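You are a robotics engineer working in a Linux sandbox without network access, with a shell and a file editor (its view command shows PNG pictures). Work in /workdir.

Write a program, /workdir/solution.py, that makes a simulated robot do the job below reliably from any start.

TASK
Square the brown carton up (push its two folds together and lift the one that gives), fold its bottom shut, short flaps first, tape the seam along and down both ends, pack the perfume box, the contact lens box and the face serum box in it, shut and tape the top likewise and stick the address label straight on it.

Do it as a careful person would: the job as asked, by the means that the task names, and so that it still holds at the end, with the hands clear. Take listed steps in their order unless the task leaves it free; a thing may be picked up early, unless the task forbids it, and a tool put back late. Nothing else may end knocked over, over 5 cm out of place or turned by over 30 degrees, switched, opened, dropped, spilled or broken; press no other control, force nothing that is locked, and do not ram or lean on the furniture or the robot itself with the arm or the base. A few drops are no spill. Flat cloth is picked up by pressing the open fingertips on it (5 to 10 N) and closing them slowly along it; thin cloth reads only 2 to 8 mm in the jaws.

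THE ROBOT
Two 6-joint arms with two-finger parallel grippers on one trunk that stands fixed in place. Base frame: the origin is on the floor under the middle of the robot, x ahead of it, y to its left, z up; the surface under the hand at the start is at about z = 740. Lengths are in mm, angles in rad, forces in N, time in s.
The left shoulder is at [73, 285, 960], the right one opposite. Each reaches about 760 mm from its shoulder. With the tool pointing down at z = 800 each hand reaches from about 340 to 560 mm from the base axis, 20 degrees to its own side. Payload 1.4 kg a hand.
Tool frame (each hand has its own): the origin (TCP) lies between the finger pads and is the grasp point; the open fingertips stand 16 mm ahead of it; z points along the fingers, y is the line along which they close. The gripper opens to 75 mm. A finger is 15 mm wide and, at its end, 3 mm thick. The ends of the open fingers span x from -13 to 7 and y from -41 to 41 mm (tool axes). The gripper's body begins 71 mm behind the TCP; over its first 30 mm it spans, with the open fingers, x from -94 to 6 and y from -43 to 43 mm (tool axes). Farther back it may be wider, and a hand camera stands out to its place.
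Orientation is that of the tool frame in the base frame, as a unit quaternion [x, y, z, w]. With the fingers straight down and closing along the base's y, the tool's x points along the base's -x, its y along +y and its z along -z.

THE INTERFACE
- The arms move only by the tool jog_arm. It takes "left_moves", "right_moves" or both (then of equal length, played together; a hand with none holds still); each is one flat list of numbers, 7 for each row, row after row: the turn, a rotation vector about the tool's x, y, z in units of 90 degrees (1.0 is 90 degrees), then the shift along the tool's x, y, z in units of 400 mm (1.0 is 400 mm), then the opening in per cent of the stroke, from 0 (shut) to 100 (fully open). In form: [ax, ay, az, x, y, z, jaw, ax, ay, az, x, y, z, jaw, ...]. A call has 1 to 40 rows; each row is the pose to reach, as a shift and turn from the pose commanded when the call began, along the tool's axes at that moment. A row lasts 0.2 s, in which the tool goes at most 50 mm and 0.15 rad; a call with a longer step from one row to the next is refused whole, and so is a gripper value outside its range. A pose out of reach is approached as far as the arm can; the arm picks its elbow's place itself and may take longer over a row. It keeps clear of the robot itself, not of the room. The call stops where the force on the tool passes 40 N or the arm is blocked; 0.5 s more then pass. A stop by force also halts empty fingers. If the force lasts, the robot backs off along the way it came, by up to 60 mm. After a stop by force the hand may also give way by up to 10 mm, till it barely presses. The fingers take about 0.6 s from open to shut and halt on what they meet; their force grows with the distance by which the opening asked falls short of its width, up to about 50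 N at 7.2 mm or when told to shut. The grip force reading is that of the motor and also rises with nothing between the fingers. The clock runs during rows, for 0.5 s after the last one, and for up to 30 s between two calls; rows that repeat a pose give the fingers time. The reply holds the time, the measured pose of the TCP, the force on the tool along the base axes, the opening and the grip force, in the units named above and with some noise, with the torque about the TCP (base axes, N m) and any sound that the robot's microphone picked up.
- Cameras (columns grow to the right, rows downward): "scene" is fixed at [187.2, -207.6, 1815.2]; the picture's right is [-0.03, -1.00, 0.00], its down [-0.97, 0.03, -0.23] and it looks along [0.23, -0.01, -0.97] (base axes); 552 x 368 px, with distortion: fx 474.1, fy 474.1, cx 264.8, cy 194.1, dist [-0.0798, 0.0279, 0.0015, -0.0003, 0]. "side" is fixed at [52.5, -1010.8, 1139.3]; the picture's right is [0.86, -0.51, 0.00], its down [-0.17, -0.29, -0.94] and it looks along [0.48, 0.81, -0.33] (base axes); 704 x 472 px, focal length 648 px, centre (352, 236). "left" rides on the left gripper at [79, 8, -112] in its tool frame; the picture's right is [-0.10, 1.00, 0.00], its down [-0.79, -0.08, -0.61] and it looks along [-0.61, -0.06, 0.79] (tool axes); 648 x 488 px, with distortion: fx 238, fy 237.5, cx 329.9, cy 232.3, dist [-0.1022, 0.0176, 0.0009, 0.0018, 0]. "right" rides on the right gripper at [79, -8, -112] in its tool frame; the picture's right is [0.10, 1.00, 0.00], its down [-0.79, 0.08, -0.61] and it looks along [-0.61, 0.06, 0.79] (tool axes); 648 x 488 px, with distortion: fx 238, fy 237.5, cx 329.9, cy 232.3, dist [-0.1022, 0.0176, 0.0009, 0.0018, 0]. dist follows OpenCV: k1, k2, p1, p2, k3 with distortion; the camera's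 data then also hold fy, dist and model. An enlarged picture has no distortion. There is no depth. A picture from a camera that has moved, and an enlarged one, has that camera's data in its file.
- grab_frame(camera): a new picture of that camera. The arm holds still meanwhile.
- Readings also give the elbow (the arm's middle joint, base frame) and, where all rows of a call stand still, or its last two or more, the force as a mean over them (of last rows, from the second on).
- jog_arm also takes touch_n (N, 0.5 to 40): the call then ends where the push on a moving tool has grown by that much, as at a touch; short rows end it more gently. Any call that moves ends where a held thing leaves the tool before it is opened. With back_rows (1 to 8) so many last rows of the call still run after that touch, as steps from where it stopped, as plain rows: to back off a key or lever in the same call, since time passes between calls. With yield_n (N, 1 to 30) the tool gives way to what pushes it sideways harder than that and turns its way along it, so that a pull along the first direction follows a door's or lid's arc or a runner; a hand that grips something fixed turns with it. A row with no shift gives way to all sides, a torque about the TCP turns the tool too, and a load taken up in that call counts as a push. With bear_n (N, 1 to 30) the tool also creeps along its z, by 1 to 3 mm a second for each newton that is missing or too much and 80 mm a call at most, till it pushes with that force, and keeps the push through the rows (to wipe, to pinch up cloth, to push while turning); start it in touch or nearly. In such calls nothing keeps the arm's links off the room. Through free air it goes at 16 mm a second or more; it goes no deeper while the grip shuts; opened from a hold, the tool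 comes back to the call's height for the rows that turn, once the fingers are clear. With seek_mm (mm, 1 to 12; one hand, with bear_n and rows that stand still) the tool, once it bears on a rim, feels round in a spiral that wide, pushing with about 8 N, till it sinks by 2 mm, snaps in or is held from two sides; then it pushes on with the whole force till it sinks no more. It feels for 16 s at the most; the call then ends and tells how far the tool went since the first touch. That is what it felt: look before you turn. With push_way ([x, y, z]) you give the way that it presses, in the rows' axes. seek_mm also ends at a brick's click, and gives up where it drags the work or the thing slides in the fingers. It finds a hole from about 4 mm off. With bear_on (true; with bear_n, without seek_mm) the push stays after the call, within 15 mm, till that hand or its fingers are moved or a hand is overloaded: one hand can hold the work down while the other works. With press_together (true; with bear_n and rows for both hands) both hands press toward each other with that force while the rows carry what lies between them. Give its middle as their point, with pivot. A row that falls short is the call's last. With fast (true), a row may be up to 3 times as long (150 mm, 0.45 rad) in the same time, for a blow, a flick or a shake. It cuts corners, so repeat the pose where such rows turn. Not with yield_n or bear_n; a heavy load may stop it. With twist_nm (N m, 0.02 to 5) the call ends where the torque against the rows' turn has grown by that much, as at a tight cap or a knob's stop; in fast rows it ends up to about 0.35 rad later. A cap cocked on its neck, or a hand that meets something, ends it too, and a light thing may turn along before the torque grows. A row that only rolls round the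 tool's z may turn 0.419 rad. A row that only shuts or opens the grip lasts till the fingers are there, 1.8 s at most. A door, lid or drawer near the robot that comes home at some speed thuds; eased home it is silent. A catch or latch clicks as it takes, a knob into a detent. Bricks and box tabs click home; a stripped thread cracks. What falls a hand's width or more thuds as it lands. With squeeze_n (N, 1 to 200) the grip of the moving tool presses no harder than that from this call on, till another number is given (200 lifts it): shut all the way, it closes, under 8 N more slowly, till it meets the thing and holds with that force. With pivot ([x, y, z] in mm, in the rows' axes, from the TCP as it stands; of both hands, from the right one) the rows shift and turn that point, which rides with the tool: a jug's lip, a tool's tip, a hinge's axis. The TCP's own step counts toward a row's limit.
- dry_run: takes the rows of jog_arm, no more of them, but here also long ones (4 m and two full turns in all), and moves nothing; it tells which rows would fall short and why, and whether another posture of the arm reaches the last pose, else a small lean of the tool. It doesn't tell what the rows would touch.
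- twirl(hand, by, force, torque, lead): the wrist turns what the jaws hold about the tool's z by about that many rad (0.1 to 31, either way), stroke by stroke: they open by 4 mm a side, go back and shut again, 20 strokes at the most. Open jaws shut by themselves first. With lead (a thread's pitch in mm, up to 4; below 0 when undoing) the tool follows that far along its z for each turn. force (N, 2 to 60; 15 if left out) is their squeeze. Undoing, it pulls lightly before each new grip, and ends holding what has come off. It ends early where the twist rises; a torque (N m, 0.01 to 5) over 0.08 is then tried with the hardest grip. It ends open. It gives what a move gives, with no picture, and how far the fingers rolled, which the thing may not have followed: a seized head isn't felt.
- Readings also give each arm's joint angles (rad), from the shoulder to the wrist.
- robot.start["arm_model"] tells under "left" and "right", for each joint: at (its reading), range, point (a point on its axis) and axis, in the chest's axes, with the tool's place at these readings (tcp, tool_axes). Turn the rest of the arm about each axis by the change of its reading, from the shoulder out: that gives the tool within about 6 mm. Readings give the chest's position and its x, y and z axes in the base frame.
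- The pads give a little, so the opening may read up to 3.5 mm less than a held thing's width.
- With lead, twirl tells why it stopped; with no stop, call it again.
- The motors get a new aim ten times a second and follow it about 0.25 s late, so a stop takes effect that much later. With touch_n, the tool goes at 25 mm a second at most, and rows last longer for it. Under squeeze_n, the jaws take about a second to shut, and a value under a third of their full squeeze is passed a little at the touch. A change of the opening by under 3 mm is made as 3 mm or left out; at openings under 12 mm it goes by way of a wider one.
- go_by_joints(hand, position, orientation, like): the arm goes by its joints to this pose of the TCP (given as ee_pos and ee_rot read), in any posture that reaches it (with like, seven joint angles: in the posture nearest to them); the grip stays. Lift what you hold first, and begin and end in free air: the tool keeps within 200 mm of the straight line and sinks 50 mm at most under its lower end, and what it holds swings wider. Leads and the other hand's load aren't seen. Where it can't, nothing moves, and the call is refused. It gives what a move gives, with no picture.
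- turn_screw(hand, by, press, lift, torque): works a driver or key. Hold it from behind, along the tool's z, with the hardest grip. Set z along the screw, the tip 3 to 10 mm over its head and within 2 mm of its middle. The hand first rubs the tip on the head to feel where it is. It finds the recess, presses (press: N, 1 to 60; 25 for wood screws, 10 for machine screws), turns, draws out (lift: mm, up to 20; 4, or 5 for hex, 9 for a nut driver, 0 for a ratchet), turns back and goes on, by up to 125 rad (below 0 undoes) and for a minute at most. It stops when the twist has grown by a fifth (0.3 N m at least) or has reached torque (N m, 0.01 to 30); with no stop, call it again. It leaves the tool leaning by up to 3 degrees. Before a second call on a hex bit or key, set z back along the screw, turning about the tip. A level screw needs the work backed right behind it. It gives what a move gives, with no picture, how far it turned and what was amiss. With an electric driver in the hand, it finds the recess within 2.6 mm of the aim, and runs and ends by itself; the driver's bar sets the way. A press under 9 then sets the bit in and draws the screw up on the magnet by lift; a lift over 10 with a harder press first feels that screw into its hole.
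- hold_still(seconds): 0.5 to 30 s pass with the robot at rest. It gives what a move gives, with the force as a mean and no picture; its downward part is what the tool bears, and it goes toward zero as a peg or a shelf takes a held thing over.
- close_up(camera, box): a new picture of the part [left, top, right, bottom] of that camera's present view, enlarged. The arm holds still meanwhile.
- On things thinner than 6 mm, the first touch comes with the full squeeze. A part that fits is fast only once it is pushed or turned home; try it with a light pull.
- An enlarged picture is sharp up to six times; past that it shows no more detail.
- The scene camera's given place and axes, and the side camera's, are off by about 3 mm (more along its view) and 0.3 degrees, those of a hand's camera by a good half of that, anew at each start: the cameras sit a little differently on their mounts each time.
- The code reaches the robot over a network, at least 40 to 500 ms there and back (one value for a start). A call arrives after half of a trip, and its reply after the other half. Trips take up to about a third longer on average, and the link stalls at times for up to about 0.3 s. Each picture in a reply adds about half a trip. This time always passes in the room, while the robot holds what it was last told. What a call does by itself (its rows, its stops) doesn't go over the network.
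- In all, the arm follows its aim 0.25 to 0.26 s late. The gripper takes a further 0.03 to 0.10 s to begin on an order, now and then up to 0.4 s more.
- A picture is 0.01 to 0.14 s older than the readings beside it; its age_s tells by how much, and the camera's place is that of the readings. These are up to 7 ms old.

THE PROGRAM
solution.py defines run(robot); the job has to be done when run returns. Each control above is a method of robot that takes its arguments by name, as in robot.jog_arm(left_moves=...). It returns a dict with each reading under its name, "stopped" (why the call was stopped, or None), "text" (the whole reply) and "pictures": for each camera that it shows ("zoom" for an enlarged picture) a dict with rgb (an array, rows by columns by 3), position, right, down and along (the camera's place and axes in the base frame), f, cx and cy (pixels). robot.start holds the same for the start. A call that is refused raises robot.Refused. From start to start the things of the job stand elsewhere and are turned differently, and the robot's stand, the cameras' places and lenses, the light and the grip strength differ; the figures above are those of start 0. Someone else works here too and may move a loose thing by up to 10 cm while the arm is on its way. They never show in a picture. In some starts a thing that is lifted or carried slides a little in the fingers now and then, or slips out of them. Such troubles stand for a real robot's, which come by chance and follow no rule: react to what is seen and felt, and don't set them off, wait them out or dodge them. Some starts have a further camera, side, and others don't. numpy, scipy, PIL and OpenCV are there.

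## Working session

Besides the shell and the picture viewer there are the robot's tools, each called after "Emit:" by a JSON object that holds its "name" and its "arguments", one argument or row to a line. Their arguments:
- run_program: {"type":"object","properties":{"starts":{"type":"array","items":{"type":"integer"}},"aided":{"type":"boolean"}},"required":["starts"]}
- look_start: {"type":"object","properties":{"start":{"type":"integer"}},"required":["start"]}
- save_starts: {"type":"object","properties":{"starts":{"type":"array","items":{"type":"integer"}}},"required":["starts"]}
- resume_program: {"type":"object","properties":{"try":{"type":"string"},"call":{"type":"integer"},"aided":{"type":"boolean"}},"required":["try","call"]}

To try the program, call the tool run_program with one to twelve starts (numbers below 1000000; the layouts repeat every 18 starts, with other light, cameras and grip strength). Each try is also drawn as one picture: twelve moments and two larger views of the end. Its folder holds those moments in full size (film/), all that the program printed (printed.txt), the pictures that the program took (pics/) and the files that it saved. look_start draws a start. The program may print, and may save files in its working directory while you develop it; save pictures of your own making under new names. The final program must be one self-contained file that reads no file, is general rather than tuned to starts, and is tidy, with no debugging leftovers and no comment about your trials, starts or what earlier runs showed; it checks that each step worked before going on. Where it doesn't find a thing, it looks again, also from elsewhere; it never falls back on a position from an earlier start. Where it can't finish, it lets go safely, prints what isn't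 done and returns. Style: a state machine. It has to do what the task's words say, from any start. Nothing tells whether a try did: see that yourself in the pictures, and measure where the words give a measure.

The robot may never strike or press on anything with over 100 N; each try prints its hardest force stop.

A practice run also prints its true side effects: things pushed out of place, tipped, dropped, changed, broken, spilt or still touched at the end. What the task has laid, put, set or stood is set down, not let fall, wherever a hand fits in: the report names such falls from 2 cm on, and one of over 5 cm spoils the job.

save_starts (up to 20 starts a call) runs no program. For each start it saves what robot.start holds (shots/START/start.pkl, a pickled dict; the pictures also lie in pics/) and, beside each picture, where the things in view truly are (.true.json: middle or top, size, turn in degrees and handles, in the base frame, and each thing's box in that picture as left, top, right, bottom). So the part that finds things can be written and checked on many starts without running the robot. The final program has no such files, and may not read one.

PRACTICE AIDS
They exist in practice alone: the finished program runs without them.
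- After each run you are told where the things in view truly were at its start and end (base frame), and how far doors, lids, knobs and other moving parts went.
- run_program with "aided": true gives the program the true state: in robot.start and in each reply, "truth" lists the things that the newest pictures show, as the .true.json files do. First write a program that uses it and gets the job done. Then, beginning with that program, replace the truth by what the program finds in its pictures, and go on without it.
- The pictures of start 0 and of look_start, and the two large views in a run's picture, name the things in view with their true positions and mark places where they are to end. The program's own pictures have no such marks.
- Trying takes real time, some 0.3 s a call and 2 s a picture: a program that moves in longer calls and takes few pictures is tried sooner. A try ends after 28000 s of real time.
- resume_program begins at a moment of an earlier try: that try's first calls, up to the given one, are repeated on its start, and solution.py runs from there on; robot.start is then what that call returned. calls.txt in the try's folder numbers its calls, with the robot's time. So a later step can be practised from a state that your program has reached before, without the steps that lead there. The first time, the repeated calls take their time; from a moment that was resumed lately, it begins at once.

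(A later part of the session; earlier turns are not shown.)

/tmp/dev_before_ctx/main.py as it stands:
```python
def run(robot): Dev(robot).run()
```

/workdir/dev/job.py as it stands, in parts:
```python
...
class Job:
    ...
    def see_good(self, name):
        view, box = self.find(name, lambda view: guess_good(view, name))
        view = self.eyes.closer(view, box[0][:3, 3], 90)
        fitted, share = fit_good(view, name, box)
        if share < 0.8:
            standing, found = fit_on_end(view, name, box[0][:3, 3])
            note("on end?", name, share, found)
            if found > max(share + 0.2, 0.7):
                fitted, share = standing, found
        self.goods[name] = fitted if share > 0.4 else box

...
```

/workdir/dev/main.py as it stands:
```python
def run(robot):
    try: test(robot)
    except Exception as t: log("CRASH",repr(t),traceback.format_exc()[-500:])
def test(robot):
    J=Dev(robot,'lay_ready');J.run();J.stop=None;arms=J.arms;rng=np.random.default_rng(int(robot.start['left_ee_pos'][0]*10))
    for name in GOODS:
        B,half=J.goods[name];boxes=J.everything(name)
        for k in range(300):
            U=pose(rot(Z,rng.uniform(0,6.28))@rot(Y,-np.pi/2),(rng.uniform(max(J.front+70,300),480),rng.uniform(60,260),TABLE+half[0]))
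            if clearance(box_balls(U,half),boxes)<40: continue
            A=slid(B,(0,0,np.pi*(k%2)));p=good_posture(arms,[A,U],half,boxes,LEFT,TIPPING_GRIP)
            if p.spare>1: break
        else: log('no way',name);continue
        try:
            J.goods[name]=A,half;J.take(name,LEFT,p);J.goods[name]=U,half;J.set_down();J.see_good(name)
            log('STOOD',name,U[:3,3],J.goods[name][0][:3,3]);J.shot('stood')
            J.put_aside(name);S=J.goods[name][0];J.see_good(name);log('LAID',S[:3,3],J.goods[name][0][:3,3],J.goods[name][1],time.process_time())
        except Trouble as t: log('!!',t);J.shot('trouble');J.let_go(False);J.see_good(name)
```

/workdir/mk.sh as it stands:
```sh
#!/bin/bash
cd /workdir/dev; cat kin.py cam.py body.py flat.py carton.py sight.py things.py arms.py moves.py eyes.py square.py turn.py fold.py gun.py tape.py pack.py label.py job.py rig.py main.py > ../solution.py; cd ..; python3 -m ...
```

```bash
cd /workdir && for s in 9003 9004 9010; do echo == $s; sed -n '/^lay_ready/,$p' runs/112_start$s/log.txt | cut -c1-150; done
```

```text
== 9003
lay_ready n=74 t=100 cpu=10
  . good face serum box [1.6 2.7] [46. 17. 17.] 0.88 1.0 1.0
  . good face serum box [-0.3 -0.1] [46. 17. 17.] 0.66 1.0 1.0
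  . good face serum box [-1.2 -0.9] [46. 17. 17.] 0.42 0.8 0.82
  . gripped 33.3
  . on end? face serum box 0.23 0.6
STOOD face serum box [383.4  61.7 786. ] [375.  60. 757.]
  . aside face serum box left [10  0  1  0] [385. 170.] 2.1
  . good face serum box [-4.3 -7.8] [46. 17. 17.] 0.33 0.6 0.66
!! the face serum box isn't where it was
  . on end? face serum box 0.0 0.59
  . good contact lens box [-2.  -0.9] [48. 22. 13.] 0.85 1.0 0.99
  . good contact lens box [-0.3 -0.2] [48. 22. 13.] 0.84 1.0 1.0
  . good contact lens box [-0.6  0.1] [48. 22. 13.] 0.55 0.86 0.85
  . gripped 46.1
  . on end? contact lens box 0.44 0.94
STOOD contact lens box [388.6 212.7 788. ] [392.6 213.5 788. ]
  . aside contact lens box left [-40.  30.   1.   0.] [385. 305.] 3.0
  . good contact lens box [6.3 6.5] [48. 22. 13.] 0.69 1.0 1.0
  . good contact lens box [0.1 0.1] [48. 22. 13.] 0.79 1.0 1.0
  . good contact lens box [-0.   0.3] [48. 22. 13.] 0.92 1.0 1.0
  . gripped 43.1
LAID [385. 305. 753.] [386.4 300.8 753. ] [48. 22. 13.] 16.059098069
  . good perfume box [2.5 3.7] [44. 23. 18.] 0.79 0.99 0.98
  . good perfume box [-10.6  19.1] [44. 23. 18.] 0.0 0.0 0.0
!! the perfume box isn't where it was
== 9004
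lay_ready n=97 t=171 cpu=12
  . good face serum box [-1.9  2. ] [46. 17. 17.] 0.47 1.0 1.0
  . good face serum box [0.6 0.6] [46. 17. 17.] 0.45 1.0 1.0
  . good face serum box [-2.3 -1.6] [46. 17. 17.] 0.56 0.97 1.0
  . gripped 33.7
  . on end? face serum box 0.29 0.98
STOOD face serum box [366.6 130.5 786. ] [361.3 129.4 786. ]
  . aside face serum box left [-40.  30.   1.   0.] [385. 260.] 2.1
  . good face serum box [-0.7  1.3] [46. 17. 17.] 0.62 1.0 1.0
  . good face serum box [9.6 3.5] [46. 17. 17.] 0.81 1.0 1.0
  . good face serum box [-6.6 -2.8] [46. 17. 17.] 0.38 1.0 1.0
  . gripped 34.0
LAID [385. 260. 757.] [385.  255.5 757. ] [46. 17. 17.] 14.700888902
  . good contact lens box [2.7 1.5] [48. 22. 13.] 0.85 1.0 1.0
  . good contact lens box [-1.1  1.7] [48. 22. 13.] 0.5 0.98 0.98
  . good contact lens box [-1.  2.] [48. 22. 13.] 0.36 0.58 0.58
  . gripped 42.8
  . on end? contact lens box 0.3 0.9
STOOD contact lens box [341.8 110.3 788. ] [343.  108.2 788. ]
  . aside contact lens box left [-40.  30.   1.   0.] [385. 350.] 3.0
  . good contact lens box [2.5 4.9] [48. 22. 13.] 0.38 0.71 0.52
  . good contact lens box [ 1.6 -0.2] [48. 22. 13.] 0.14 0.76 0.75
  . good contact lens box [-1.6 -3.7] [48. 22. 13.] 0.28 0.58 0.67
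  . gripped 45.2
LAID [385. 350. 753.] [382.5 344.8 753. ] [48. 22. 13.] 17.768222297
  . good perfume box [-0.1  1.1] [44. 23. 18.] 1.0 1.0 1.0
  . good perfume box [-0.1  0.6] [44. 23. 18.] 0.99 1.0 1.0
  . good perfume box [0.1 1.3] [44. 23. 18.] 0.78 1.0 1.0
  . gripped 45.9
  . on end? perfume box 0.32 1.0
STOOD perfume box [314.6 165.  784. ] [314.2 162.7 784. ]
  . aside perfume box left [-40.  30.   1.   0.] [280. 215.] 2.4
  . good perfume box [0.6 4.5] [44. 23. 18.] 0.98 1.0 0.89
  . good perfume box [ 0.1 -0.2] [44. 23. 18.] 0.88 1.0 1.0
  . good perfume box [ 0.1 -1. ] [44. 23. 18.] 0.72 1.0 1.0
  . gripped 49.3
LAID [280. 215. 758.] [283.4 212.1 758. ] [44. 23. 18.] 19.909120441
== 9010
lay_ready n=74 t=97 cpu=10
no way face serum box
  . good contact lens box [6.5 2.9] [48. 22. 13.] 1.0 1.0 0.87
  . good contact lens box [0.3 0.3] [48. 22. 13.] 1.0 1.0 1.0
  . good contact lens box [-0.  -0.3] [48. 22. 13.] 1.0 1.0 1.0
  . gripped 43.2
  . on end? contact lens box 0.34 0.99
STOOD contact lens box [332.4 231.6 788. ] [324.  239.2 788. ]
  . aside contact lens box left [-40.  30.   1.   0.] [330. 350.] 3.0
  . good contact lens box [7.4 5.6] [48. 22. 13.] 0.87 1.0 0.89
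  . good contact lens box [ 0.3 -0.1] [48. 22. 13.] 0.87 1.0 1.0
  . good contact lens box [ 0.3 -1. ] [48. 22. 13.] 0.54 1.0 1.0
  . gripped 46.2
  . on end? contact lens box 0.67 0.18
LAID [330. 350. 753.] [315.3 346.7 753. ] [48. 22. 13.] 14.957609235
  . good perfume box [3.  3.7] [44. 23. 18.] 0.99 1.0 1.0
  . good perfume box [0.4 0.5] [44. 23. 18.] 0.89 1.0 1.0
  . good perfume box [-0.1 -0.1] [44. 23. 18.] 0.73 1.0 1.0
  . gripped 45.9
  . on end? perfume box 0.27 1.0
STOOD perfume box [332.8 231.2 784. ] [322.1 239.3 784. ]
  . aside perfume box left [-40.  30.   1.   0.] [330. 170.] 1.3
  . good perfume box [7.8 4.9] [44. 23. 18.] 1.0 1.0 0.88
  . good perfume box [0.3 0.5] [44. 23. 18.] 1.0 1.0 1.0
  . good perfume box [-0.2 -1.2] [44. 23. 18.] 1.0 1.0 1.0
  . gripped 47.3
  . on end? perfume box 0.78 0.33
LAID [330. 170. 758.] [327.  176.2 758. ] [44. 23. 18.] 18.428403587
```

```bash
cd /workdir && sed -i 's/if found > max(share + 0.2, 0.7):/if found > max(share + 0.2, 0.5):/' dev/job.py && printf 'def run(robot):\n    Dev(robot).run()\n' > dev/main.py && ./mk.sh && cp solution.py /tmp/devbuild.py && (./mc.sh $(seq 18 41) > /tmp/mcout.txt 2>&1 &) ; sleep 1; python3 final.py; cp solution.py final_d.py
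```

```text
undefined set()
unused set()
twice []
3321 lines; longest 140
```

Emit:
{"name": "run_program", "arguments": {
  "starts": [9012,9013,9014,9015,9016,9017,9018,9019,9020,9021,9022,9023]
}}

```text
start 9012: the program ran to its end; ended at 1830 s after 922 calls; force stops 0; side effects: none; picture: runs/113_start9012/film.png
truly, at the start (base frame, mm): perfume box middle [496.0, 4.0, 758.0], turned 176.0 degrees; brown carton inside top [455.0, -165.0, 818.0], turned -90.0 degrees; contact lens box middle [351.0, 127.0, 753.0], turned -99.0 degrees; face serum box middle [523.0, 157.0, 757.0], turned -99.0 degrees; address label middle [598.0, 50.0, 815.0], turned -90.0 degrees; brown carton left bottom flap middle [415.0, -135.0, 748.0], turned to 0.0 degrees (shut 90.0, open 0.0); brown carton front bottom flap middle [411.0, -165.0, 742.0], turned to 0.0 degrees (shut 90.0, open 0.0); brown carton back bottom flap middle [411.0, -315.0, 751.0], turned to 0.0 degrees (shut 90.0, open 0.0); brown carton left wall middle [500.0, -135.0, 748.0], turned to 2.0 degrees (shut 90.0, open 0.0); brown carton right bottom flap middle [415.0, -345.0, 744.0], turned to -0.0 degrees (shut 90.0, open 0.0); brown carton back wall middle [500.0, -315.0, 751.0], turned to 178.0 degrees (shut 90.0, open 0.0); brown carton right wall middle [500.0, -345.0, 744.0], turned to 2.0 degrees (shut 90.0, open 0.0); brown carton left top flap middle [585.0, -135.0, 748.0], turned to 0.0 degrees (shut 90.0, open 0.0); brown carton front top flap middle [589.0, -165.0, 742.0], turned to 0.0 degrees (shut 90.0, open 0.0); brown carton back top flap middle [589.0, -315.0, 751.0], turned to 0.0 degrees (shut 90.0, open 0.0); brown carton right top flap middle [585.0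, -345.0, 744.0], turned to -0.0 degrees (shut 90.0, open 0.0)
truly, at the end (base frame, mm): brown carton middle [458.0, -94.0, 792.0], turned -53.0 degrees; perfume box middle [404.0, -143.0, 765.0], turned -52.0 degrees; brown carton inside top [396.0, -140.0, 748.0], turned -53.0 degrees; contact lens box middle [359.0, -177.0, 760.0], turned -53.0 degrees; face serum box middle [444.0, -112.0, 764.0], turned -53.0 degrees; address label middle [375.0, -170.0, 845.0], turned -142.0 degrees; red tape gun middle [521.0, -582.0, 769.0], turned 10.0 degrees
truly, parts that move: brown carton left bottom flap turns from 90 (shut) to 0 (open) degrees: 0 at the start, 0 to 137.1 on the way, 89.7 at the end; brown carton front bottom flap turns from 90 (shut) to 0 (open) degrees: 0 at the start, -23.4 to 90.3 on the way, 90 at the end; brown carton back bottom flap turns from 90 (shut) to 0 (open) degrees: 0 at the start, -27.6 to 90.3 on the way, 90 at the end; brown carton left wall turns from 90 (shut) to 0 (open) degrees: 2 at the start, 2 to 135 on the way, 89.1 at the end; brown carton right bottom flap turns from 90 (shut) to 0 (open) degrees: -0 at the start, -0 to 150.7 on the way, 89.7 at the end; brown carton back wall turns from 90 (shut) to 0 (open) degrees: 178 at the start, 45 to 178 on the way, 90.9 at the end; brown carton right wall turns from 90 (shut) to 0 (open) degrees: 2 at the start, 2 to 135 on the way, 89.1 at the end; brown carton left top flap turns from 90 (shut) to 0 (open) degrees: 0 at the start, -1.3 to 136.7 on the way, 89.9 at the end
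The carton is packed, taped and labelled.

start 9013: the program ran to its end; ended at 1693 s after 976 calls; force stops 0; side effects: none; picture: runs/113_start9013/film.png
truly, at the start (base frame, mm): brown carton middle [391.0, -84.0, 742.0], turned -94.0 degrees; perfume box middle [283.0, 91.0, 758.0], turned 157.0 degrees; brown carton inside top [347.0, -81.0, 818.0], turned -94.0 degrees; contact lens box middle [262.0, 260.0, 753.0], turned -52.0 degrees; face serum box middle [423.0, 329.0, 757.0], turned -43.0 degrees; address label middle [500.0, 161.0, 815.0], turned -72.0 degrees; brown carton left bottom flap middle [308.0, -48.0, 748.0], turned to 0.0 degrees (shut 90.0, open 0.0); brown carton front bottom flap middle [302.0, -78.0, 742.0], turned to 0.0 degrees (shut 90.0, open 0.0); brown carton left wall middle [393.0, -54.0, 748.0], turned to 2.0 degrees (shut 90.0, open 0.0); brown carton back bottom flap middle [292.0, -228.0, 751.0], turned to 0.0 degrees (shut 90.0, open 0.0); label feeder middle [532.0, 171.0, 777.0], turned -72.0 degrees; brown carton back wall middle [381.0, -234.0, 751.0], turned to 178.0 degrees (shut 90.0, open 0.0); brown carton left top flap middle [478.0, -60.0, 748.0], turned to 0.0 degrees (shut 90.0, open 0.0); brown carton front top flap middle [480.0, -90.0, 742.0], turned to 0.0 degrees (shut 90.0, open 0.0); brown carton back top flap middle [469.0, -240.0, 751.0], turned to 0.0 degrees (shut 90.0, open 0.0)
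truly, at the end (base frame, mm): brown carton middle [424.0, -93.0, 792.0], turned -52.0 degrees; perfume box middle [374.0, -143.0, 765.0], turned -49.0 degrees; brown carton inside top [363.0, -141.0, 748.0], turned -52.0 degrees; contact lens box middle [326.0, -179.0, 760.0], turned 129.0 degrees; face serum box middle [415.0, -113.0, 764.0], turned 128.0 degrees; address label middle [340.0, -167.0, 845.0], turned -141.0 degrees; red tape gun middle [429.0, -474.0, 769.0], turned 2.0 degrees
truly, parts that move: brown carton left bottom flap turns from 90 (shut) to 0 (open) degrees: 0 at the start, 0 to 138 on the way, 89.7 at the end; brown carton front bottom flap turns from 90 (shut) to 0 (open) degrees: 0 at the start, -26.9 to 90.3 on the way, 90 at the end; brown carton left wall turns from 90 (shut) to 0 (open) degrees: 2 at the start, 2 to 135 on the way, 89 at the end; brown carton back bottom flap turns from 90 (shut) to 0 (open) degrees: 0 at the start, -15 to 90.3 on the way, 90 at the end; brown carton back wall turns from 90 (shut) to 0 (open) degrees: 178 at the start, 45 to 178 on the way, 91 at the end; brown carton left top flap turns from 90 (shut) to 0 (open) degrees: 0 at the start, -0.7 to 139.2 on the way, 89.9 at the end; brown carton front top flap turns from 90 (shut) to 0 (open) degrees: 0 at the start, -20.7 to 90.3 on the way, 90.2 at the end; brown carton back top flap turns from 90 (shut) to 0 (open) degrees: 0 at the start, -22.8 to 90.3 on the way, 90.2 at the end
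pack: I can't find the contact lens box
The carton is packed, taped and labelled.

start 9014: the program ran to its end; ended at 1684 s after 1005 calls; force stops 0; side effects: none; picture: runs/113_start9014/film.png
truly, at the start (base frame, mm): brown carton middle [468.0, -109.0, 742.0], turned -93.0 degrees; perfume box middle [389.0, 73.0, 758.0], turned -172.0 degrees; brown carton inside top [423.0, -107.0, 818.0], turned -93.0 degrees; contact lens box middle [380.0, 244.0, 753.0], turned -25.0 degrees; face serum box middle [264.0, 29.0, 757.0], turned -47.0 degrees; address label middle [506.0, 112.0, 815.0], turned -71.0 degrees; brown carton front bottom flap middle [379.0, -104.0, 742.0], turned to 0.0 degrees (shut 90.0, open 0.0); brown carton left bottom flap middle [385.0, -74.0, 748.0], turned to 0.0 degrees (shut 90.0, open 0.0); brown carton back bottom flap middle [371.0, -254.0, 751.0], turned to 0.0 degrees (shut 90.0, open 0.0); brown carton right bottom flap middle [373.0, -284.0, 744.0], turned to -0.0 degrees (shut 90.0, open 0.0); brown carton left wall middle [470.0, -79.0, 748.0], turned to 2.0 degrees (shut 90.0, open 0.0); brown carton back wall middle [460.0, -259.0, 751.0], turned to 178.0 degrees (shut 90.0, open 0.0); brown carton right wall middle [458.0, -289.0, 744.0], turned to 2.0 degrees (shut 90.0, open 0.0); brown carton left top flap middle [554.0, -83.0, 748.0], turned to 0.0 degrees (shut 90.0, open 0.0); brown carton front top flap middle [557.0, -114.0, 742.0], turned to 0.0 degrees (shut 90.0, open 0.0); brown carton back top flap middle [548.0, -263.0, 751.0], turned to 0.0 degrees (shut 90.0, open 0.0)
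truly, at the end (base frame, mm): brown carton middle [434.0, -123.0, 792.0], turned -53.0 degrees; perfume box middle [382.0, -169.0, 765.0], turned -52.0 degrees; brown carton inside top [372.0, -169.0, 748.0], turned -53.0 degrees; contact lens box middle [337.0, -210.0, 760.0], turned 127.0 degrees; face serum box middle [424.0, -142.0, 764.0], turned 127.0 degrees; address label middle [342.0, -196.0, 845.0], turned -143.0 degrees; red tape gun middle [460.0, -514.0, 769.0], turned 12.0 degrees
truly, parts that move: brown carton front bottom flap turns from 90 (shut) to 0 (open) degrees: 0 at the start, -24.8 to 90.3 on the way, 90 at the end; brown carton left bottom flap turns from 90 (shut) to 0 (open) degrees: 0 at the start, 0 to 136.7 on the way, 89.7 at the end; brown carton back bottom flap turns from 90 (shut) to 0 (open) degrees: 0 at the start, -24.3 to 90.3 on the way, 90 at the end; brown carton right bottom flap turns from 90 (shut) to 0 (open) degrees: -0 at the start, -0 to 146.4 on the way, 89.7 at the end; brown carton left wall turns from 90 (shut) to 0 (open) degrees: 2 at the start, 2 to 135 on the way, 89.5 at the end; brown carton back wall turns from 90 (shut) to 0 (open) degrees: 178 at the start, 45 to 178 on the way, 90.5 at the end; brown carton right wall turns from 90 (shut) to 0 (open) degrees: 2 at the start, 2 to 135 on the way, 89.5 at the end; brown carton left top flap turns from 90 (shut) to 0 (open) degrees: 0 at the start, -1.3 to 138 on the way, 89.9 at the end
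pack: the hand has met a flap
The carton is packed, taped and labelled.

start 9015: the program ran to its end; ended at 1913 s after 921 calls; force stops 0; side effects: none; picture: runs/113_start9015/film.png
truly, at the start (base frame, mm): brown carton middle [387.0, -120.0, 742.0], turned -83.0 degrees; perfume box middle [371.0, 71.0, 758.0], turned -76.0 degrees; brown carton inside top [342.0, -126.0, 818.0], turned -83.0 degrees; contact lens box middle [436.0, 280.0, 753.0], turned -6.0 degrees; face serum box middle [272.0, 127.0, 757.0], turned -149.0 degrees; address label middle [519.0, 78.0, 815.0], turned -68.0 degrees; brown carton left bottom flap middle [299.0, -100.0, 748.0], turned to 0.0 degrees (shut 90.0, open 0.0); brown carton front bottom flap middle [299.0, -131.0, 742.0], turned to 0.0 degrees (shut 90.0, open 0.0); brown carton left wall middle [383.0, -90.0, 748.0], turned to 2.0 degrees (shut 90.0, open 0.0); brown carton back bottom flap middle [316.0, -280.0, 751.0], turned to 0.0 degrees (shut 90.0, open 0.0); brown carton back wall middle [405.0, -269.0, 751.0], turned to 178.0 degrees (shut 90.0, open 0.0); brown carton left top flap middle [467.0, -80.0, 748.0], turned to 0.0 degrees (shut 90.0, open 0.0); brown carton front top flap middle [475.0, -110.0, 742.0], turned to 0.0 degrees (shut 90.0, open 0.0); brown carton right bottom flap middle [324.0, -309.0, 744.0], turned to -0.0 degrees (shut 90.0, open 0.0); brown carton right wall middle [408.0, -299.0, 744.0], turned to 2.0 degrees (shut 90.0, open 0.0); brown carton back top flap middle [493.0, -258.0, 751.0], turned to 0.0 degrees (shut 90.0, open 0.0)
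truly, at the end (base frame, mm): brown carton middle [455.0, -227.0, 792.0], turned -62.0 degrees; perfume box middle [396.0, -270.0, 765.0], turned 120.0 degrees; brown carton inside top [387.0, -262.0, 748.0], turned -62.0 degrees; contact lens box middle [344.0, -294.0, 760.0], turned 118.0 degrees; face serum box middle [441.0, -247.0, 764.0], turned 118.0 degrees; address label middle [353.0, -282.0, 846.0], turned -152.0 degrees; red tape gun middle [407.0, -520.0, 769.0], turned 7.0 degrees; brown carton back wall middle [320.0, -299.0, 792.0], turned to 90.3 degrees (shut 90.0, open 0.0); brown carton back top flap middle [353.0, -281.0, 843.0], turned to 90.2 degrees (shut 90.0, open 0.0); brown carton right top flap middle [419.0, -324.0, 839.0], turned to 89.9 degrees (shut 90.0, open 0.0); brown carton right wall middle [437.0, -357.0, 792.0], turned to 89.7 degrees (shut 90.0, open 0.0); brown carton back bottom flap middle [353.0, -281.0, 742.0], turned to 90.0 degrees (shut 90.0, open 0.0); brown carton right bottom flap middle [419.0, -324.0, 745.0], turned to 89.7 degrees (shut 90.0, open 0.0)
truly, parts that move: brown carton left bottom flap turns from 90 (shut) to 0 (open) degrees: 0 at the start, 0 to 139.7 on the way, 89.7 at the end; brown carton front bottom flap turns from 90 (shut) to 0 (open) degrees: 0 at the start, -25.1 to 90.3 on the way, 90 at the end; brown carton left wall turns from 90 (shut) to 0 (open) degrees: 2 at the start, 2 to 135 on the way, 89.7 at the end; brown carton back bottom flap turns from 90 (shut) to 0 (open) degrees: 0 at the start, -21.1 to 90.3 on the way, 90 at the end; brown carton back wall turns from 90 (shut) to 0 (open) degrees: 178 at the start, 45 to 178 on the way, 90.3 at the end; brown carton left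 top flap turns from 90 (shut) to 0 (open) degrees: 0 at the start, -0.6 to 137.8 on the way, 89.9 at the end; brown carton front top flap turns from 90 (shut) to 0 (open) degrees: 0 at the start, -22.6 to 90.3 on the way, 90.2 at the end; brown carton right bottom flap turns from 90 (shut) to 0 (open) degrees: -0 at the start, -0 to 142.5 on the way, 89.7 at the end
The carton is packed, taped and labelled.

start 9016: the program ran to its end; ended at 1923 s after 907 calls; force stops 0; side effects: none; picture: runs/113_start9016/film.png
truly, at the start (base frame, mm): brown carton middle [394.0, -113.0, 742.0], turned -83.0 degrees; perfume box middle [370.0, 84.0, 758.0], turned 8.0 degrees; brown carton inside top [350.0, -119.0, 818.0], turned -83.0 degrees; contact lens box middle [348.0, 194.0, 753.0], turned -10.0 degrees; face serum box middle [486.0, 309.0, 757.0], turned -114.0 degrees; address label middle [542.0, 134.0, 815.0], turned -70.0 degrees; brown carton left bottom flap middle [306.0, -94.0, 748.0], turned to 0.0 degrees (shut 90.0, open 0.0); brown carton front bottom flap middle [306.0, -124.0, 742.0], turned to 0.0 degrees (shut 90.0, open 0.0); brown carton left wall middle [390.0, -83.0, 748.0], turned to 2.0 degrees (shut 90.0, open 0.0); brown carton left top flap middle [475.0, -73.0, 748.0], turned to 0.0 degrees (shut 90.0, open 0.0); brown carton front top flap middle [482.0, -102.0, 742.0], turned to 0.0 degrees (shut 90.0, open 0.0); brown carton back bottom flap middle [324.0, -273.0, 751.0], turned to 0.0 degrees (shut 90.0, open 0.0); brown carton back wall middle [412.0, -262.0, 751.0], turned to 178.0 degrees (shut 90.0, open 0.0); brown carton right bottom flap middle [332.0, -302.0, 744.0], turned to -0.0 degrees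 (shut 90.0, open 0.0); brown carton right wall middle [416.0, -292.0, 744.0], turned to 2.0 degrees (shut 90.0, open 0.0); brown carton back top flap middle [500.0, -251.0, 751.0], turned to 0.0 degrees (shut 90.0, open 0.0)
truly, at the end (base frame, mm): brown carton middle [423.0, -96.0, 792.0], turned -52.0 degrees; perfume box middle [369.0, -145.0, 765.0], turned 129.0 degrees; brown carton inside top [362.0, -143.0, 748.0], turned -52.0 degrees; contact lens box middle [326.0, -183.0, 760.0], turned 128.0 degrees; face serum box middle [411.0, -113.0, 764.0], turned 128.0 degrees; address label middle [334.0, -167.0, 845.0], turned -142.0 degrees; red tape gun middle [465.0, -447.0, 769.0], turned 30.0 degrees
truly, parts that move: brown carton left bottom flap turns from 90 (shut) to 0 (open) degrees: 0 at the start, 0 to 143.5 on the way, 89.7 at the end; brown carton front bottom flap turns from 90 (shut) to 0 (open) degrees: 0 at the start, -26.3 to 90.3 on the way, 90 at the end; brown carton left wall turns from 90 (shut) to 0 (open) degrees: 2 at the start, 2 to 135 on the way, 88.1 at the end; brown carton left top flap turns from 90 (shut) to 0 (open) degrees: 0 at the start, 0 to 143.6 on the way, 89.9 at the end; brown carton front top flap turns from 90 (shut) to 0 (open) degrees: 0 at the start, -34.9 to 90.3 on the way, 90.2 at the end; brown carton back bottom flap turns from 90 (shut) to 0 (open) degrees: 0 at the start, -14.9 to 90.3 on the way, 90 at the end; brown carton back wall turns from 90 (shut) to 0 (open) degrees: 178 at the start, 45 to 178 on the way, 91.9 at the end; brown carton right bottom flap turns from 90 (shut) to 0 (open) degrees: -0 at the start, -0 to 146.1 on the way, 89.7 at the end
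The carton is packed, taped and labelled.

start 9017: the program ran to its end; ended at 1739 s after 1006 calls; force stops 0; side effects: none; picture: runs/113_start9017/film.png
truly, at the start (base frame, mm): brown carton middle [449.0, -274.0, 742.0], turned -55.0 degrees; perfume box middle [331.0, -109.0, 758.0], turned 164.0 degrees; brown carton inside top [413.0, -299.0, 818.0], turned -55.0 degrees; contact lens box middle [344.0, 150.0, 753.0], turned 179.0 degrees; face serum box middle [427.0, -46.0, 757.0], turned 95.0 degrees; address label middle [533.0, -17.0, 815.0], turned -108.0 degrees; brown carton left bottom flap middle [362.0, -298.0, 748.0], turned to 0.0 degrees (shut 90.0, open 0.0); brown carton front bottom flap middle [376.0, -325.0, 742.0], turned to 0.1 degrees (shut 90.0, open 0.0); brown carton left wall middle [432.0, -249.0, 748.0], turned to 2.0 degrees (shut 90.0, open 0.0); brown carton left top flap middle [502.0, -201.0, 748.0], turned to 0.0 degrees (shut 90.0, open 0.0); brown carton front top flap middle [522.0, -223.0, 742.0], turned to 0.0 degrees (shut 90.0, open 0.0); brown carton back bottom flap middle [462.0, -448.0, 751.0], turned to 0.0 degrees (shut 90.0, open 0.0); brown carton back wall middle [535.0, -397.0, 751.0], turned to 178.0 degrees (shut 90.0, open 0.0); brown carton right bottom flap middle [482.0, -470.0, 744.0], turned to -0.0 degrees (shut 90.0, open 0.0); brown carton right wall middle [552.0, -422.0, 744.0], turned to 2.0 degrees (shut 90.0, open 0.0); brown carton back top flap middle [608.0, -346.0, 751.0], turned to -0.1 degrees (shut 90.0, open 0.0)
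truly, at the end (base frame, mm): brown carton middle [478.0, -81.0, 792.0], turned -48.0 degrees; perfume box middle [430.0, -130.0, 765.0], turned -47.0 degrees; brown carton inside top [421.0, -133.0, 748.0], turned -48.0 degrees; contact lens box middle [386.0, -172.0, 760.0], turned -48.0 degrees; face serum box middle [467.0, -101.0, 764.0], turned -48.0 degrees; address label middle [397.0, -163.0, 845.0], turned -137.0 degrees; red tape gun middle [473.0, -696.0, 769.0], turned 11.0 degrees; folded pyjama top middle [420.0, 847.0, 771.0], turned -89.0 degrees; folded pyjama top middle [411.0, 850.0, 750.0], turned -91.0 degrees
truly, parts that move: brown carton left bottom flap turns from 90 (shut) to 0 (open) degrees: 0 at the start, 0 to 139.5 on the way, 89.7 at the end; brown carton front bottom flap turns from 90 (shut) to 0 (open) degrees: 0.1 at the start, -23.9 to 90.3 on the way, 90 at the end; brown carton left wall turns from 90 (shut) to 0 (open) degrees: 2 at the start, 2 to 135 on the way, 89.2 at the end; brown carton left top flap turns from 90 (shut) to 0 (open) degrees: 0 at the start, -0.9 to 140.6 on the way, 89.9 at the end; brown carton front top flap turns from 90 (shut) to 0 (open) degrees: 0 at the start, -11.9 to 90.3 on the way, 90.2 at the end; brown carton back bottom flap turns from 90 (shut) to 0 (open) degrees: 0 at the start, -24.2 to 90.3 on the way, 90 at the end; brown carton back wall turns from 90 (shut) to 0 (open) degrees: 178 at the start, 45 to 178 on the way, 90.8 at the end; brown carton right bottom flap turns from 90 (shut) to 0 (open) degrees: -0 at the start, -0 to 147.9 on the way, 89.7 at the end
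The carton is packed, taped and labelled.

start 9018: the program ran to its end; ended at 2017 s after 1092 calls; force stops 0; side effects: none; picture: runs/113_start9018/film.png
truly, at the start (base frame, mm): brown carton middle [452.0, -280.0, 742.0], turned -75.0 degrees; perfume box middle [316.0, 31.0, 758.0], turned -53.0 degrees; brown carton inside top [409.0, -292.0, 818.0], turned -75.0 degrees; contact lens box middle [225.0, -164.0, 753.0], turned 95.0 degrees; face serum box middle [253.0, 154.0, 757.0], turned -68.0 degrees; address label middle [507.0, -85.0, 815.0], turned -71.0 degrees; brown carton left bottom flap middle [362.0, -273.0, 748.0], turned to 0.0 degrees (shut 90.0, open 0.0); brown carton front bottom flap middle [366.0, -303.0, 742.0], turned to 0.1 degrees (shut 90.0, open 0.0); brown carton left wall middle [444.0, -251.0, 748.0], turned to 2.0 degrees (shut 90.0, open 0.0); brown carton back bottom flap middle [405.0, -448.0, 751.0], turned to 0.0 degrees (shut 90.0, open 0.0); label feeder middle [539.0, -74.0, 777.0], turned -71.0 degrees; brown carton left top flap middle [526.0, -229.0, 748.0], turned to 0.0 degrees (shut 90.0, open 0.0); brown carton right bottom flap middle [417.0, -476.0, 744.0], turned to -0.0 degrees (shut 90.0, open 0.0); brown carton front top flap middle [538.0, -257.0, 742.0], turned to 0.0 degrees (shut 90.0, open 0.0); brown carton back wall middle [491.0, -425.0, 751.0], turned to 178.0 degrees (shut 90.0, open 0.0); brown carton back top flap middle [577.0, -402.0, 751.0], turned to -0.1 degrees (shut 90.0, open 0.0)
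truly, at the end (base frame, mm): brown carton middle [422.0, 20.0, 792.0], turned -85.0 degrees; perfume box middle [352.0, 5.0, 765.0], turned 96.0 degrees; brown carton inside top [346.0, 14.0, 748.0], turned -85.0 degrees; contact lens box middle [294.0, 5.0, 760.0], turned 95.0 degrees; face serum box middle [402.0, 13.0, 764.0], turned 94.0 degrees; address label middle [309.0, 18.0, 845.0], turned 6.0 degrees; red tape gun middle [435.0, -619.0, 769.0], turned 10.0 degrees; folded pyjama top middle [370.0, 847.0, 771.0], turned -89.0 degrees; folded pyjama top middle [361.0, 850.0, 750.0], turned -91.0 degrees
truly, parts that move: brown carton left bottom flap turns from 90 (shut) to 0 (open) degrees: 0 at the start, 0 to 138.7 on the way, 89.7 at the end; brown carton front bottom flap turns from 90 (shut) to 0 (open) degrees: 0.1 at the start, -24.6 to 90.3 on the way, 90 at the end; brown carton left wall turns from 90 (shut) to 0 (open) degrees: 2 at the start, 2 to 135 on the way, 88.9 at the end; brown carton back bottom flap turns from 90 (shut) to 0 (open) degrees: 0 at the start, -16.7 to 90.3 on the way, 90 at the end; brown carton left top flap turns from 90 (shut) to 0 (open) degrees: 0 at the start, 0 to 139.3 on the way, 89.9 at the end; brown carton right bottom flap turns from 90 (shut) to 0 (open) degrees: -0 at the start, -0 to 146 on the way, 89.7 at the end; brown carton front top flap turns from 90 (shut) to 0 (open) degrees: 0 at the start, -29.1 to 90.3 on the way, 90.2 at the end; brown carton back wall turns from 90 (shut) to 0 (open) degrees: 178 at the start, 45 to 178 on the way, 91.1 at the end
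pack: stopped in row 7 (left hand): the held thing left the tool
The carton is packed, taped and labelled.

start 9019: the program ran to its end; ended at 1824 s after 985 calls; force stops 0; side effects: none; picture: runs/113_start9019/film.png
truly, at the start (base frame, mm): brown carton middle [529.0, -151.0, 742.0], turned -72.0 degrees; perfume box middle [381.0, 36.0, 758.0], turned -178.0 degrees; brown carton inside top [486.0, -165.0, 818.0], turned -72.0 degrees; contact lens box middle [420.0, 220.0, 753.0], turned 142.0 degrees; face serum box middle [490.0, 38.0, 757.0], turned 33.0 degrees; address label middle [618.0, 68.0, 815.0], turned -68.0 degrees; brown carton left bottom flap middle [439.0, -149.0, 748.0], turned to 0.0 degrees (shut 90.0, open 0.0); brown carton front bottom flap middle [444.0, -179.0, 742.0], turned to 0.0 degrees (shut 90.0, open 0.0); brown carton left wall middle [520.0, -123.0, 748.0], turned to 2.0 degrees (shut 90.0, open 0.0); brown carton back bottom flap middle [490.0, -321.0, 751.0], turned to 0.0 degrees (shut 90.0, open 0.0); brown carton right bottom flap middle [503.0, -349.0, 744.0], turned to -0.0 degrees (shut 90.0, open 0.0); brown carton back wall middle [575.0, -294.0, 751.0], turned to 178.0 degrees (shut 90.0, open 0.0); brown carton left top flap middle [601.0, -97.0, 748.0], turned to 0.0 degrees (shut 90.0, open 0.0); brown carton front top flap middle [613.0, -124.0, 742.0], turned to 0.0 degrees (shut 90.0, open 0.0); brown carton right wall middle [584.0, -323.0, 744.0], turned to 2.0 degrees (shut 90.0, open 0.0); brown carton back top flap middle [659.0, -267.0, 751.0], turned to 0.0 degrees (shut 90.0, open 0.0)
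truly, at the end (base frame, mm): brown carton middle [475.0, -128.0, 792.0], turned -77.0 degrees; perfume box middle [410.0, -147.0, 765.0], turned -76.0 degrees; brown carton inside top [400.0, -145.0, 748.0], turned -77.0 degrees; contact lens box middle [350.0, -158.0, 760.0], turned -77.0 degrees; face serum box middle [458.0, -141.0, 764.0], turned 103.0 degrees; address label middle [364.0, -158.0, 845.0], turned -167.0 degrees
truly, parts that move: brown carton left bottom flap turns from 90 (shut) to 0 (open) degrees: 0 at the start, 0 to 146 on the way, 89.7 at the end; brown carton front bottom flap turns from 90 (shut) to 0 (open) degrees: 0 at the start, -25.3 to 90.3 on the way, 90 at the end; brown carton left wall turns from 90 (shut) to 0 (open) degrees: 2 at the start, 2 to 135 on the way, 87.4 at the end; brown carton back bottom flap turns from 90 (shut) to 0 (open) degrees: 0 at the start, -15.4 to 90.3 on the way, 90 at the end; brown carton right bottom flap turns from 90 (shut) to 0 (open) degrees: -0 at the start, -0 to 145.5 on the way, 89.7 at the end; brown carton back wall turns from 90 (shut) to 0 (open) degrees: 178 at the start, 45 to 178 on the way, 92.6 at the end; brown carton left top flap turns from 90 (shut) to 0 (open) degrees: 0 at the start, -1 to 146.2 on the way, 89.9 at the end; brown carton front top flap turns from 90 (shut) to 0 (open) degrees: 0 at the start, -25.3 to 90.3 on the way, 90.2 at the end
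The carton is packed, taped and labelled.

start 9020: the program ran to its end; ended at 1860 s after 985 calls; force stops 0; side effects: none; picture: runs/113_start9020/film.png
truly, at the start (base frame, mm): brown carton middle [487.0, -170.0, 742.0], turned -74.0 degrees; perfume box middle [297.0, -29.0, 758.0], turned -116.0 degrees; brown carton inside top [445.0, -182.0, 818.0], turned -74.0 degrees; contact lens box middle [491.0, 220.0, 753.0], turned -151.0 degrees; face serum box middle [327.0, 208.0, 757.0], turned 24.0 degrees; address label middle [548.0, 67.0, 815.0], turned -116.0 degrees; brown carton left bottom flap middle [397.0, -164.0, 748.0], turned to 0.0 degrees (shut 90.0, open 0.0); brown carton front bottom flap middle [402.0, -194.0, 742.0], turned to 0.0 degrees (shut 90.0, open 0.0); brown carton back bottom flap middle [444.0, -339.0, 751.0], turned to 0.0 degrees (shut 90.0, open 0.0); brown carton left wall middle [479.0, -141.0, 748.0], turned to 2.0 degrees (shut 90.0, open 0.0); brown carton right bottom flap middle [456.0, -366.0, 744.0], turned to -0.0 degrees (shut 90.0, open 0.0); brown carton back wall middle [529.0, -314.0, 751.0], turned to 178.0 degrees (shut 90.0, open 0.0); brown carton right wall middle [537.0, -343.0, 744.0], turned to 2.0 degrees (shut 90.0, open 0.0); brown carton left top flap middle [561.0, -117.0, 748.0], turned to 0.0 degrees (shut 90.0, open 0.0); brown carton front top flap middle [573.0, -145.0, 742.0], turned to 0.0 degrees (shut 90.0, open 0.0); brown carton back top flap middle [614.0, -289.0, 751.0], turned to 0.0 degrees (shut 90.0, open 0.0)
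truly, at the end (base frame, mm): brown carton middle [443.0, -99.0, 792.0], turned -51.0 degrees; perfume box middle [396.0, -149.0, 765.0], turned -50.0 degrees; brown carton inside top [383.0, -148.0, 748.0], turned -51.0 degrees; contact lens box middle [349.0, -187.0, 760.0], turned -49.0 degrees; face serum box middle [435.0, -120.0, 764.0], turned 130.0 degrees; address label middle [358.0, -178.0, 845.0], turned -140.0 degrees; red tape gun middle [462.0, -548.0, 769.0], turned -8.0 degrees
truly, parts that move: brown carton left bottom flap turns from 90 (shut) to 0 (open) degrees: 0 at the start, 0 to 141.2 on the way, 89.7 at the end; brown carton front bottom flap turns from 90 (shut) to 0 (open) degrees: 0 at the start, -25.8 to 90.3 on the way, 90 at the end; brown carton back bottom flap turns from 90 (shut) to 0 (open) degrees: 0 at the start, -16.4 to 90.3 on the way, 90 at the end; brown carton left wall turns from 90 (shut) to 0 (open) degrees: 2 at the start, 2 to 135 on the way, 88 at the end; brown carton right bottom flap turns from 90 (shut) to 0 (open) degrees: -0 at the start, -0 to 149.5 on the way, 89.7 at the end; brown carton back wall turns from 90 (shut) to 0 (open) degrees: 178 at the start, 45 to 178 on the way, 92 at the end; brown carton right wall turns from 90 (shut) to 0 (open) degrees: 2 at the start, 2 to 135 on the way, 88 at the end; brown carton left top flap turns from 90 (shut) to 0 (open) degrees: 0 at the start, -1.3 to 142.5 on the way, 89.9 at the end
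The carton is packed, taped and labelled.

start 9021: the program ran to its end; ended at 1780 s after 929 calls; force stops 0; side effects: none; picture: runs/113_start9021/film.png
truly, at the start (base frame, mm): brown carton middle [489.0, -87.0, 742.0], turned -63.0 degrees; perfume box middle [468.0, 170.0, 758.0], turned 47.0 degrees; brown carton inside top [449.0, -108.0, 818.0], turned -63.0 degrees; contact lens box middle [400.0, 319.0, 753.0], turned -66.0 degrees; face serum box middle [590.0, 282.0, 757.0], turned 6.0 degrees; address label middle [602.0, 121.0, 815.0], turned -67.0 degrees; brown carton left bottom flap middle [400.0, -100.0, 748.0], turned to 0.0 degrees (shut 90.0, open 0.0); brown carton front bottom flap middle [410.0, -128.0, 742.0], turned to 0.0 degrees (shut 90.0, open 0.0); brown carton left wall middle [475.0, -61.0, 748.0], turned to 2.0 degrees (shut 90.0, open 0.0); label feeder middle [632.0, 134.0, 777.0], turned -67.0 degrees; brown carton left top flap middle [550.0, -22.0, 748.0], turned to 0.0 degrees (shut 90.0, open 0.0); brown carton back bottom flap middle [479.0, -261.0, 751.0], turned to 0.0 degrees (shut 90.0, open 0.0); brown carton front top flap middle [568.0, -47.0, 742.0], turned to 0.0 degrees (shut 90.0, open 0.0); brown carton right bottom flap middle [496.0, -286.0, 744.0], turned to -0.0 degrees (shut 90.0, open 0.0); brown carton back wall middle [558.0, -220.0, 751.0], turned to 178.0 degrees (shut 90.0, open 0.0); brown carton right wall middle [572.0, -247.0, 744.0], turned to 2.0 degrees (shut 90.0, open 0.0)
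truly, at the end (base frame, mm): brown carton middle [498.0, -80.0, 792.0], turned -47.0 degrees; perfume box middle [451.0, -131.0, 765.0], turned -45.0 degrees; brown carton inside top [443.0, -133.0, 748.0], turned -47.0 degrees; contact lens box middle [403.0, -167.0, 760.0], turned 132.0 degrees; face serum box middle [490.0, -100.0, 764.0], turned 133.0 degrees; address label middle [414.0, -160.0, 845.0], turned -137.0 degrees
truly, parts that move: brown carton left bottom flap turns from 90 (shut) to 0 (open) degrees: 0 at the start, 0 to 141.3 on the way, 89.7 at the end; brown carton front bottom flap turns from 90 (shut) to 0 (open) degrees: 0 at the start, -24.9 to 90.3 on the way, 90 at the end; brown carton left wall turns from 90 (shut) to 0 (open) degrees: 2 at the start, 2 to 135 on the way, 88.6 at the end; brown carton left top flap turns from 90 (shut) to 0 (open) degrees: 0 at the start, 0 to 141.4 on the way, 89.9 at the end; brown carton back bottom flap turns from 90 (shut) to 0 (open) degrees: 0 at the start, -15.4 to 90.3 on the way, 90 at the end; brown carton front top flap turns from 90 (shut) to 0 (open) degrees: 0 at the start, -20 to 90.3 on the way, 90.2 at the end; brown carton right bottom flap turns from 90 (shut) to 0 (open) degrees: -0 at the start, -0 to 147.7 on the way, 89.7 at the end; brown carton back wall turns from 90 (shut) to 0 (open) degrees: 178 at the start, 45 to 178 on the way, 91.4 at the end
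The carton is packed, taped and labelled.

start 9022: the program ran to its end; ended at 1796 s after 986 calls; force stops 0; side effects: none; picture: runs/113_start9022/film.png
truly, at the start (base frame, mm): brown carton middle [400.0, -65.0, 742.0], turned -90.0 degrees; perfume box middle [291.0, 92.0, 758.0], turned -92.0 degrees; brown carton inside top [355.0, -65.0, 818.0], turned -90.0 degrees; contact lens box middle [376.0, 371.0, 753.0], turned 158.0 degrees; face serum box middle [350.0, 230.0, 757.0], turned 111.0 degrees; address label middle [498.0, 150.0, 815.0], turned -90.0 degrees; brown carton left bottom flap middle [315.0, -35.0, 748.0], turned to 0.0 degrees (shut 90.0, open 0.0); brown carton front bottom flap middle [311.0, -65.0, 742.0], turned to 0.0 degrees (shut 90.0, open 0.0); brown carton left wall middle [400.0, -35.0, 748.0], turned to 2.0 degrees (shut 90.0, open 0.0); label feeder middle [531.0, 150.0, 777.0], turned -90.0 degrees; brown carton back bottom flap middle [311.0, -215.0, 751.0], turned to 0.0 degrees (shut 90.0, open 0.0); brown carton right bottom flap middle [315.0, -245.0, 744.0], turned to -0.0 degrees (shut 90.0, open 0.0); brown carton back wall middle [400.0, -215.0, 751.0], turned to 178.0 degrees (shut 90.0, open 0.0); brown carton left top flap middle [485.0, -35.0, 748.0], turned to 0.0 degrees (shut 90.0, open 0.0); brown carton front top flap middle [489.0, -65.0, 742.0], turned to 0.0 degrees (shut 90.0, open 0.0); brown carton right wall middle [400.0, -245.0, 744.0], turned to 2.0 degrees (shut 90.0, open 0.0)
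truly, at the end (base frame, mm): brown carton middle [417.0, -104.0, 792.0], turned -115.0 degrees; perfume box middle [434.0, 264.0, 758.0], turned 2.0 degrees; brown carton inside top [347.0, -71.0, 748.0], turned -115.0 degrees; contact lens box middle [295.0, -59.0, 760.0], turned -115.0 degrees; face serum box middle [395.0, -106.0, 764.0], turned -115.0 degrees; address label middle [498.0, 150.0, 815.0], turned -90.0 degrees; red tape gun middle [425.0, -482.0, 769.0], turned 28.0 degrees
truly, parts that move: brown carton left bottom flap turns from 90 (shut) to 0 (open) degrees: 0 at the start, 0 to 136.8 on the way, 89.8 at the end; brown carton front bottom flap turns from 90 (shut) to 0 (open) degrees: 0 at the start, -25.8 to 90.3 on the way, 90.1 at the end; brown carton left wall turns from 90 (shut) to 0 (open) degrees: 2 at the start, 2 to 135 on the way, 89.5 at the end; brown carton back bottom flap turns from 90 (shut) to 0 (open) degrees: 0 at the start, -20.2 to 90.3 on the way, 90.1 at the end; brown carton right bottom flap turns from 90 (shut) to 0 (open) degrees: -0 at the start, -0 to 145 on the way, 89.8 at the end; brown carton back wall turns from 90 (shut) to 0 (open) degrees: 178 at the start, 45 to 178 on the way, 90.5 at the end; brown carton left top flap turns from 90 (shut) to 0 (open) degrees: 0 at the start, -0.4 to 0 on the way, -0.3 at the end; brown carton front top flap turns from 90 (shut) to 0 (open) degrees: 0 at the start, -9.8 to 1.4 on the way, 0.2 at the end
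square: neither fold gave
pack: the perfume box isn't where it was
pack: the perfume box isn't where it was
pack: the perfume box isn't where it was
pack: the perfume box isn't where it was
pack: the perfume box isn't where it was
pack: the perfume box isn't where it was
pack: the perfume box isn't where it was
pack: I didn't manage to pack the perfume box
Not done: packing the perfume box, taping the top, the label, putting the tape gun back.

start 9023: the program ran to its end; ended at 1845 s after 924 calls; force stops 0; side effects: none; picture: runs/113_start9023/film.png
truly, at the start (base frame, mm): perfume box middle [390.0, 8.0, 758.0], turned -28.0 degrees; brown carton inside top [440.0, -177.0, 818.0], turned -110.0 degrees; contact lens box middle [523.0, 156.0, 753.0], turned 92.0 degrees; face serum box middle [328.0, 189.0, 757.0], turned -17.0 degrees; address label middle [508.0, 10.0, 815.0], turned -90.0 degrees; brown carton back bottom flap middle [347.0, -303.0, 751.0], turned to 0.0 degrees (shut 90.0, open 0.0); brown carton front bottom flap middle [398.0, -162.0, 742.0], turned to 0.0 degrees (shut 90.0, open 0.0); brown carton left bottom flap middle [412.0, -135.0, 748.0], turned to 0.0 degrees (shut 90.0, open 0.0); brown carton right bottom flap middle [340.0, -333.0, 744.0], turned to -0.0 degrees (shut 90.0, open 0.0); brown carton back wall middle [430.0, -333.0, 751.0], turned to 178.0 degrees (shut 90.0, open 0.0); brown carton left wall middle [492.0, -164.0, 748.0], turned to 2.0 degrees (shut 90.0, open 0.0); brown carton right wall middle [420.0, -362.0, 744.0], turned to 2.0 degrees (shut 90.0, open 0.0); brown carton back top flap middle [514.0, -364.0, 751.0], turned to 0.0 degrees (shut 90.0, open 0.0); brown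 carton front top flap middle [565.0, -223.0, 742.0], turned to 0.0 degrees (shut 90.0, open 0.0); brown carton left top flap middle [572.0, -193.0, 748.0], turned to 0.0 degrees (shut 90.0, open 0.0); label feeder middle [541.0, 10.0, 777.0], turned -90.0 degrees
truly, at the end (base frame, mm): brown carton middle [445.0, -220.0, 792.0], turned -63.0 degrees; perfume box middle [384.0, -255.0, 765.0], turned 117.0 degrees; brown carton inside top [377.0, -255.0, 748.0], turned -63.0 degrees; contact lens box middle [331.0, -281.0, 760.0], turned 117.0 degrees; face serum box middle [429.0, -233.0, 764.0], turned 118.0 degrees; address label middle [340.0, -274.0, 845.0], turned -152.0 degrees; brown carton back wall middle [309.0, -292.0, 792.0], turned to 90.5 degrees (shut 90.0, open 0.0); brown carton back top flap middle [343.0, -274.0, 843.0], turned to 90.2 degrees (shut 90.0, open 0.0); brown carton right top flap middle [409.0, -317.0, 839.0], turned to 89.9 degrees (shut 90.0, open 0.0); brown carton right wall middle [427.0, -351.0, 792.0], turned to 89.5 degrees (shut 90.0, open 0.0); brown carton back bottom flap middle [343.0, -274.0, 742.0], turned to 90.0 degrees (shut 90.0, open 0.0); brown carton right bottom flap middle [409.0, -317.0, 745.0], turned to 89.7 degrees (shut 90.0, open 0.0); red tape gun middle [530.0, -568.0, 769.0], turned 34.0 degrees
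truly, parts that move: brown carton back bottom flap turns from 90 (shut) to 0 (open) degrees: 0 at the start, -32.5 to 90.3 on the way, 90 at the end; brown carton front bottom flap turns from 90 (shut) to 0 (open) degrees: 0 at the start, -22.2 to 90.3 on the way, 90 at the end; brown carton left bottom flap turns from 90 (shut) to 0 (open) degrees: 0 at the start, 0 to 140.7 on the way, 89.7 at the end; brown carton right bottom flap turns from 90 (shut) to 0 (open) degrees: -0 at the start, -0 to 143.4 on the way, 89.7 at the end; brown carton back wall turns from 90 (shut) to 0 (open) degrees: 178 at the start, 45 to 178 on the way, 90.5 at the end; brown carton left wall turns from 90 (shut) to 0 (open) degrees: 2 at the start, 2 to 135 on the way, 89.5 at the end; brown carton right wall turns from 90 (shut) to 0 (open) degrees: 2 at the start, 2 to 135 on the way, 89.5 at the end; brown carton back top flap turns from 90 (shut) to 0 (open) degrees: 0 at the start, -22 to 90.3 on the way, 90.2 at the end
pack: the perfume box isn't where it was
The carton is packed, taped and labelled.
```

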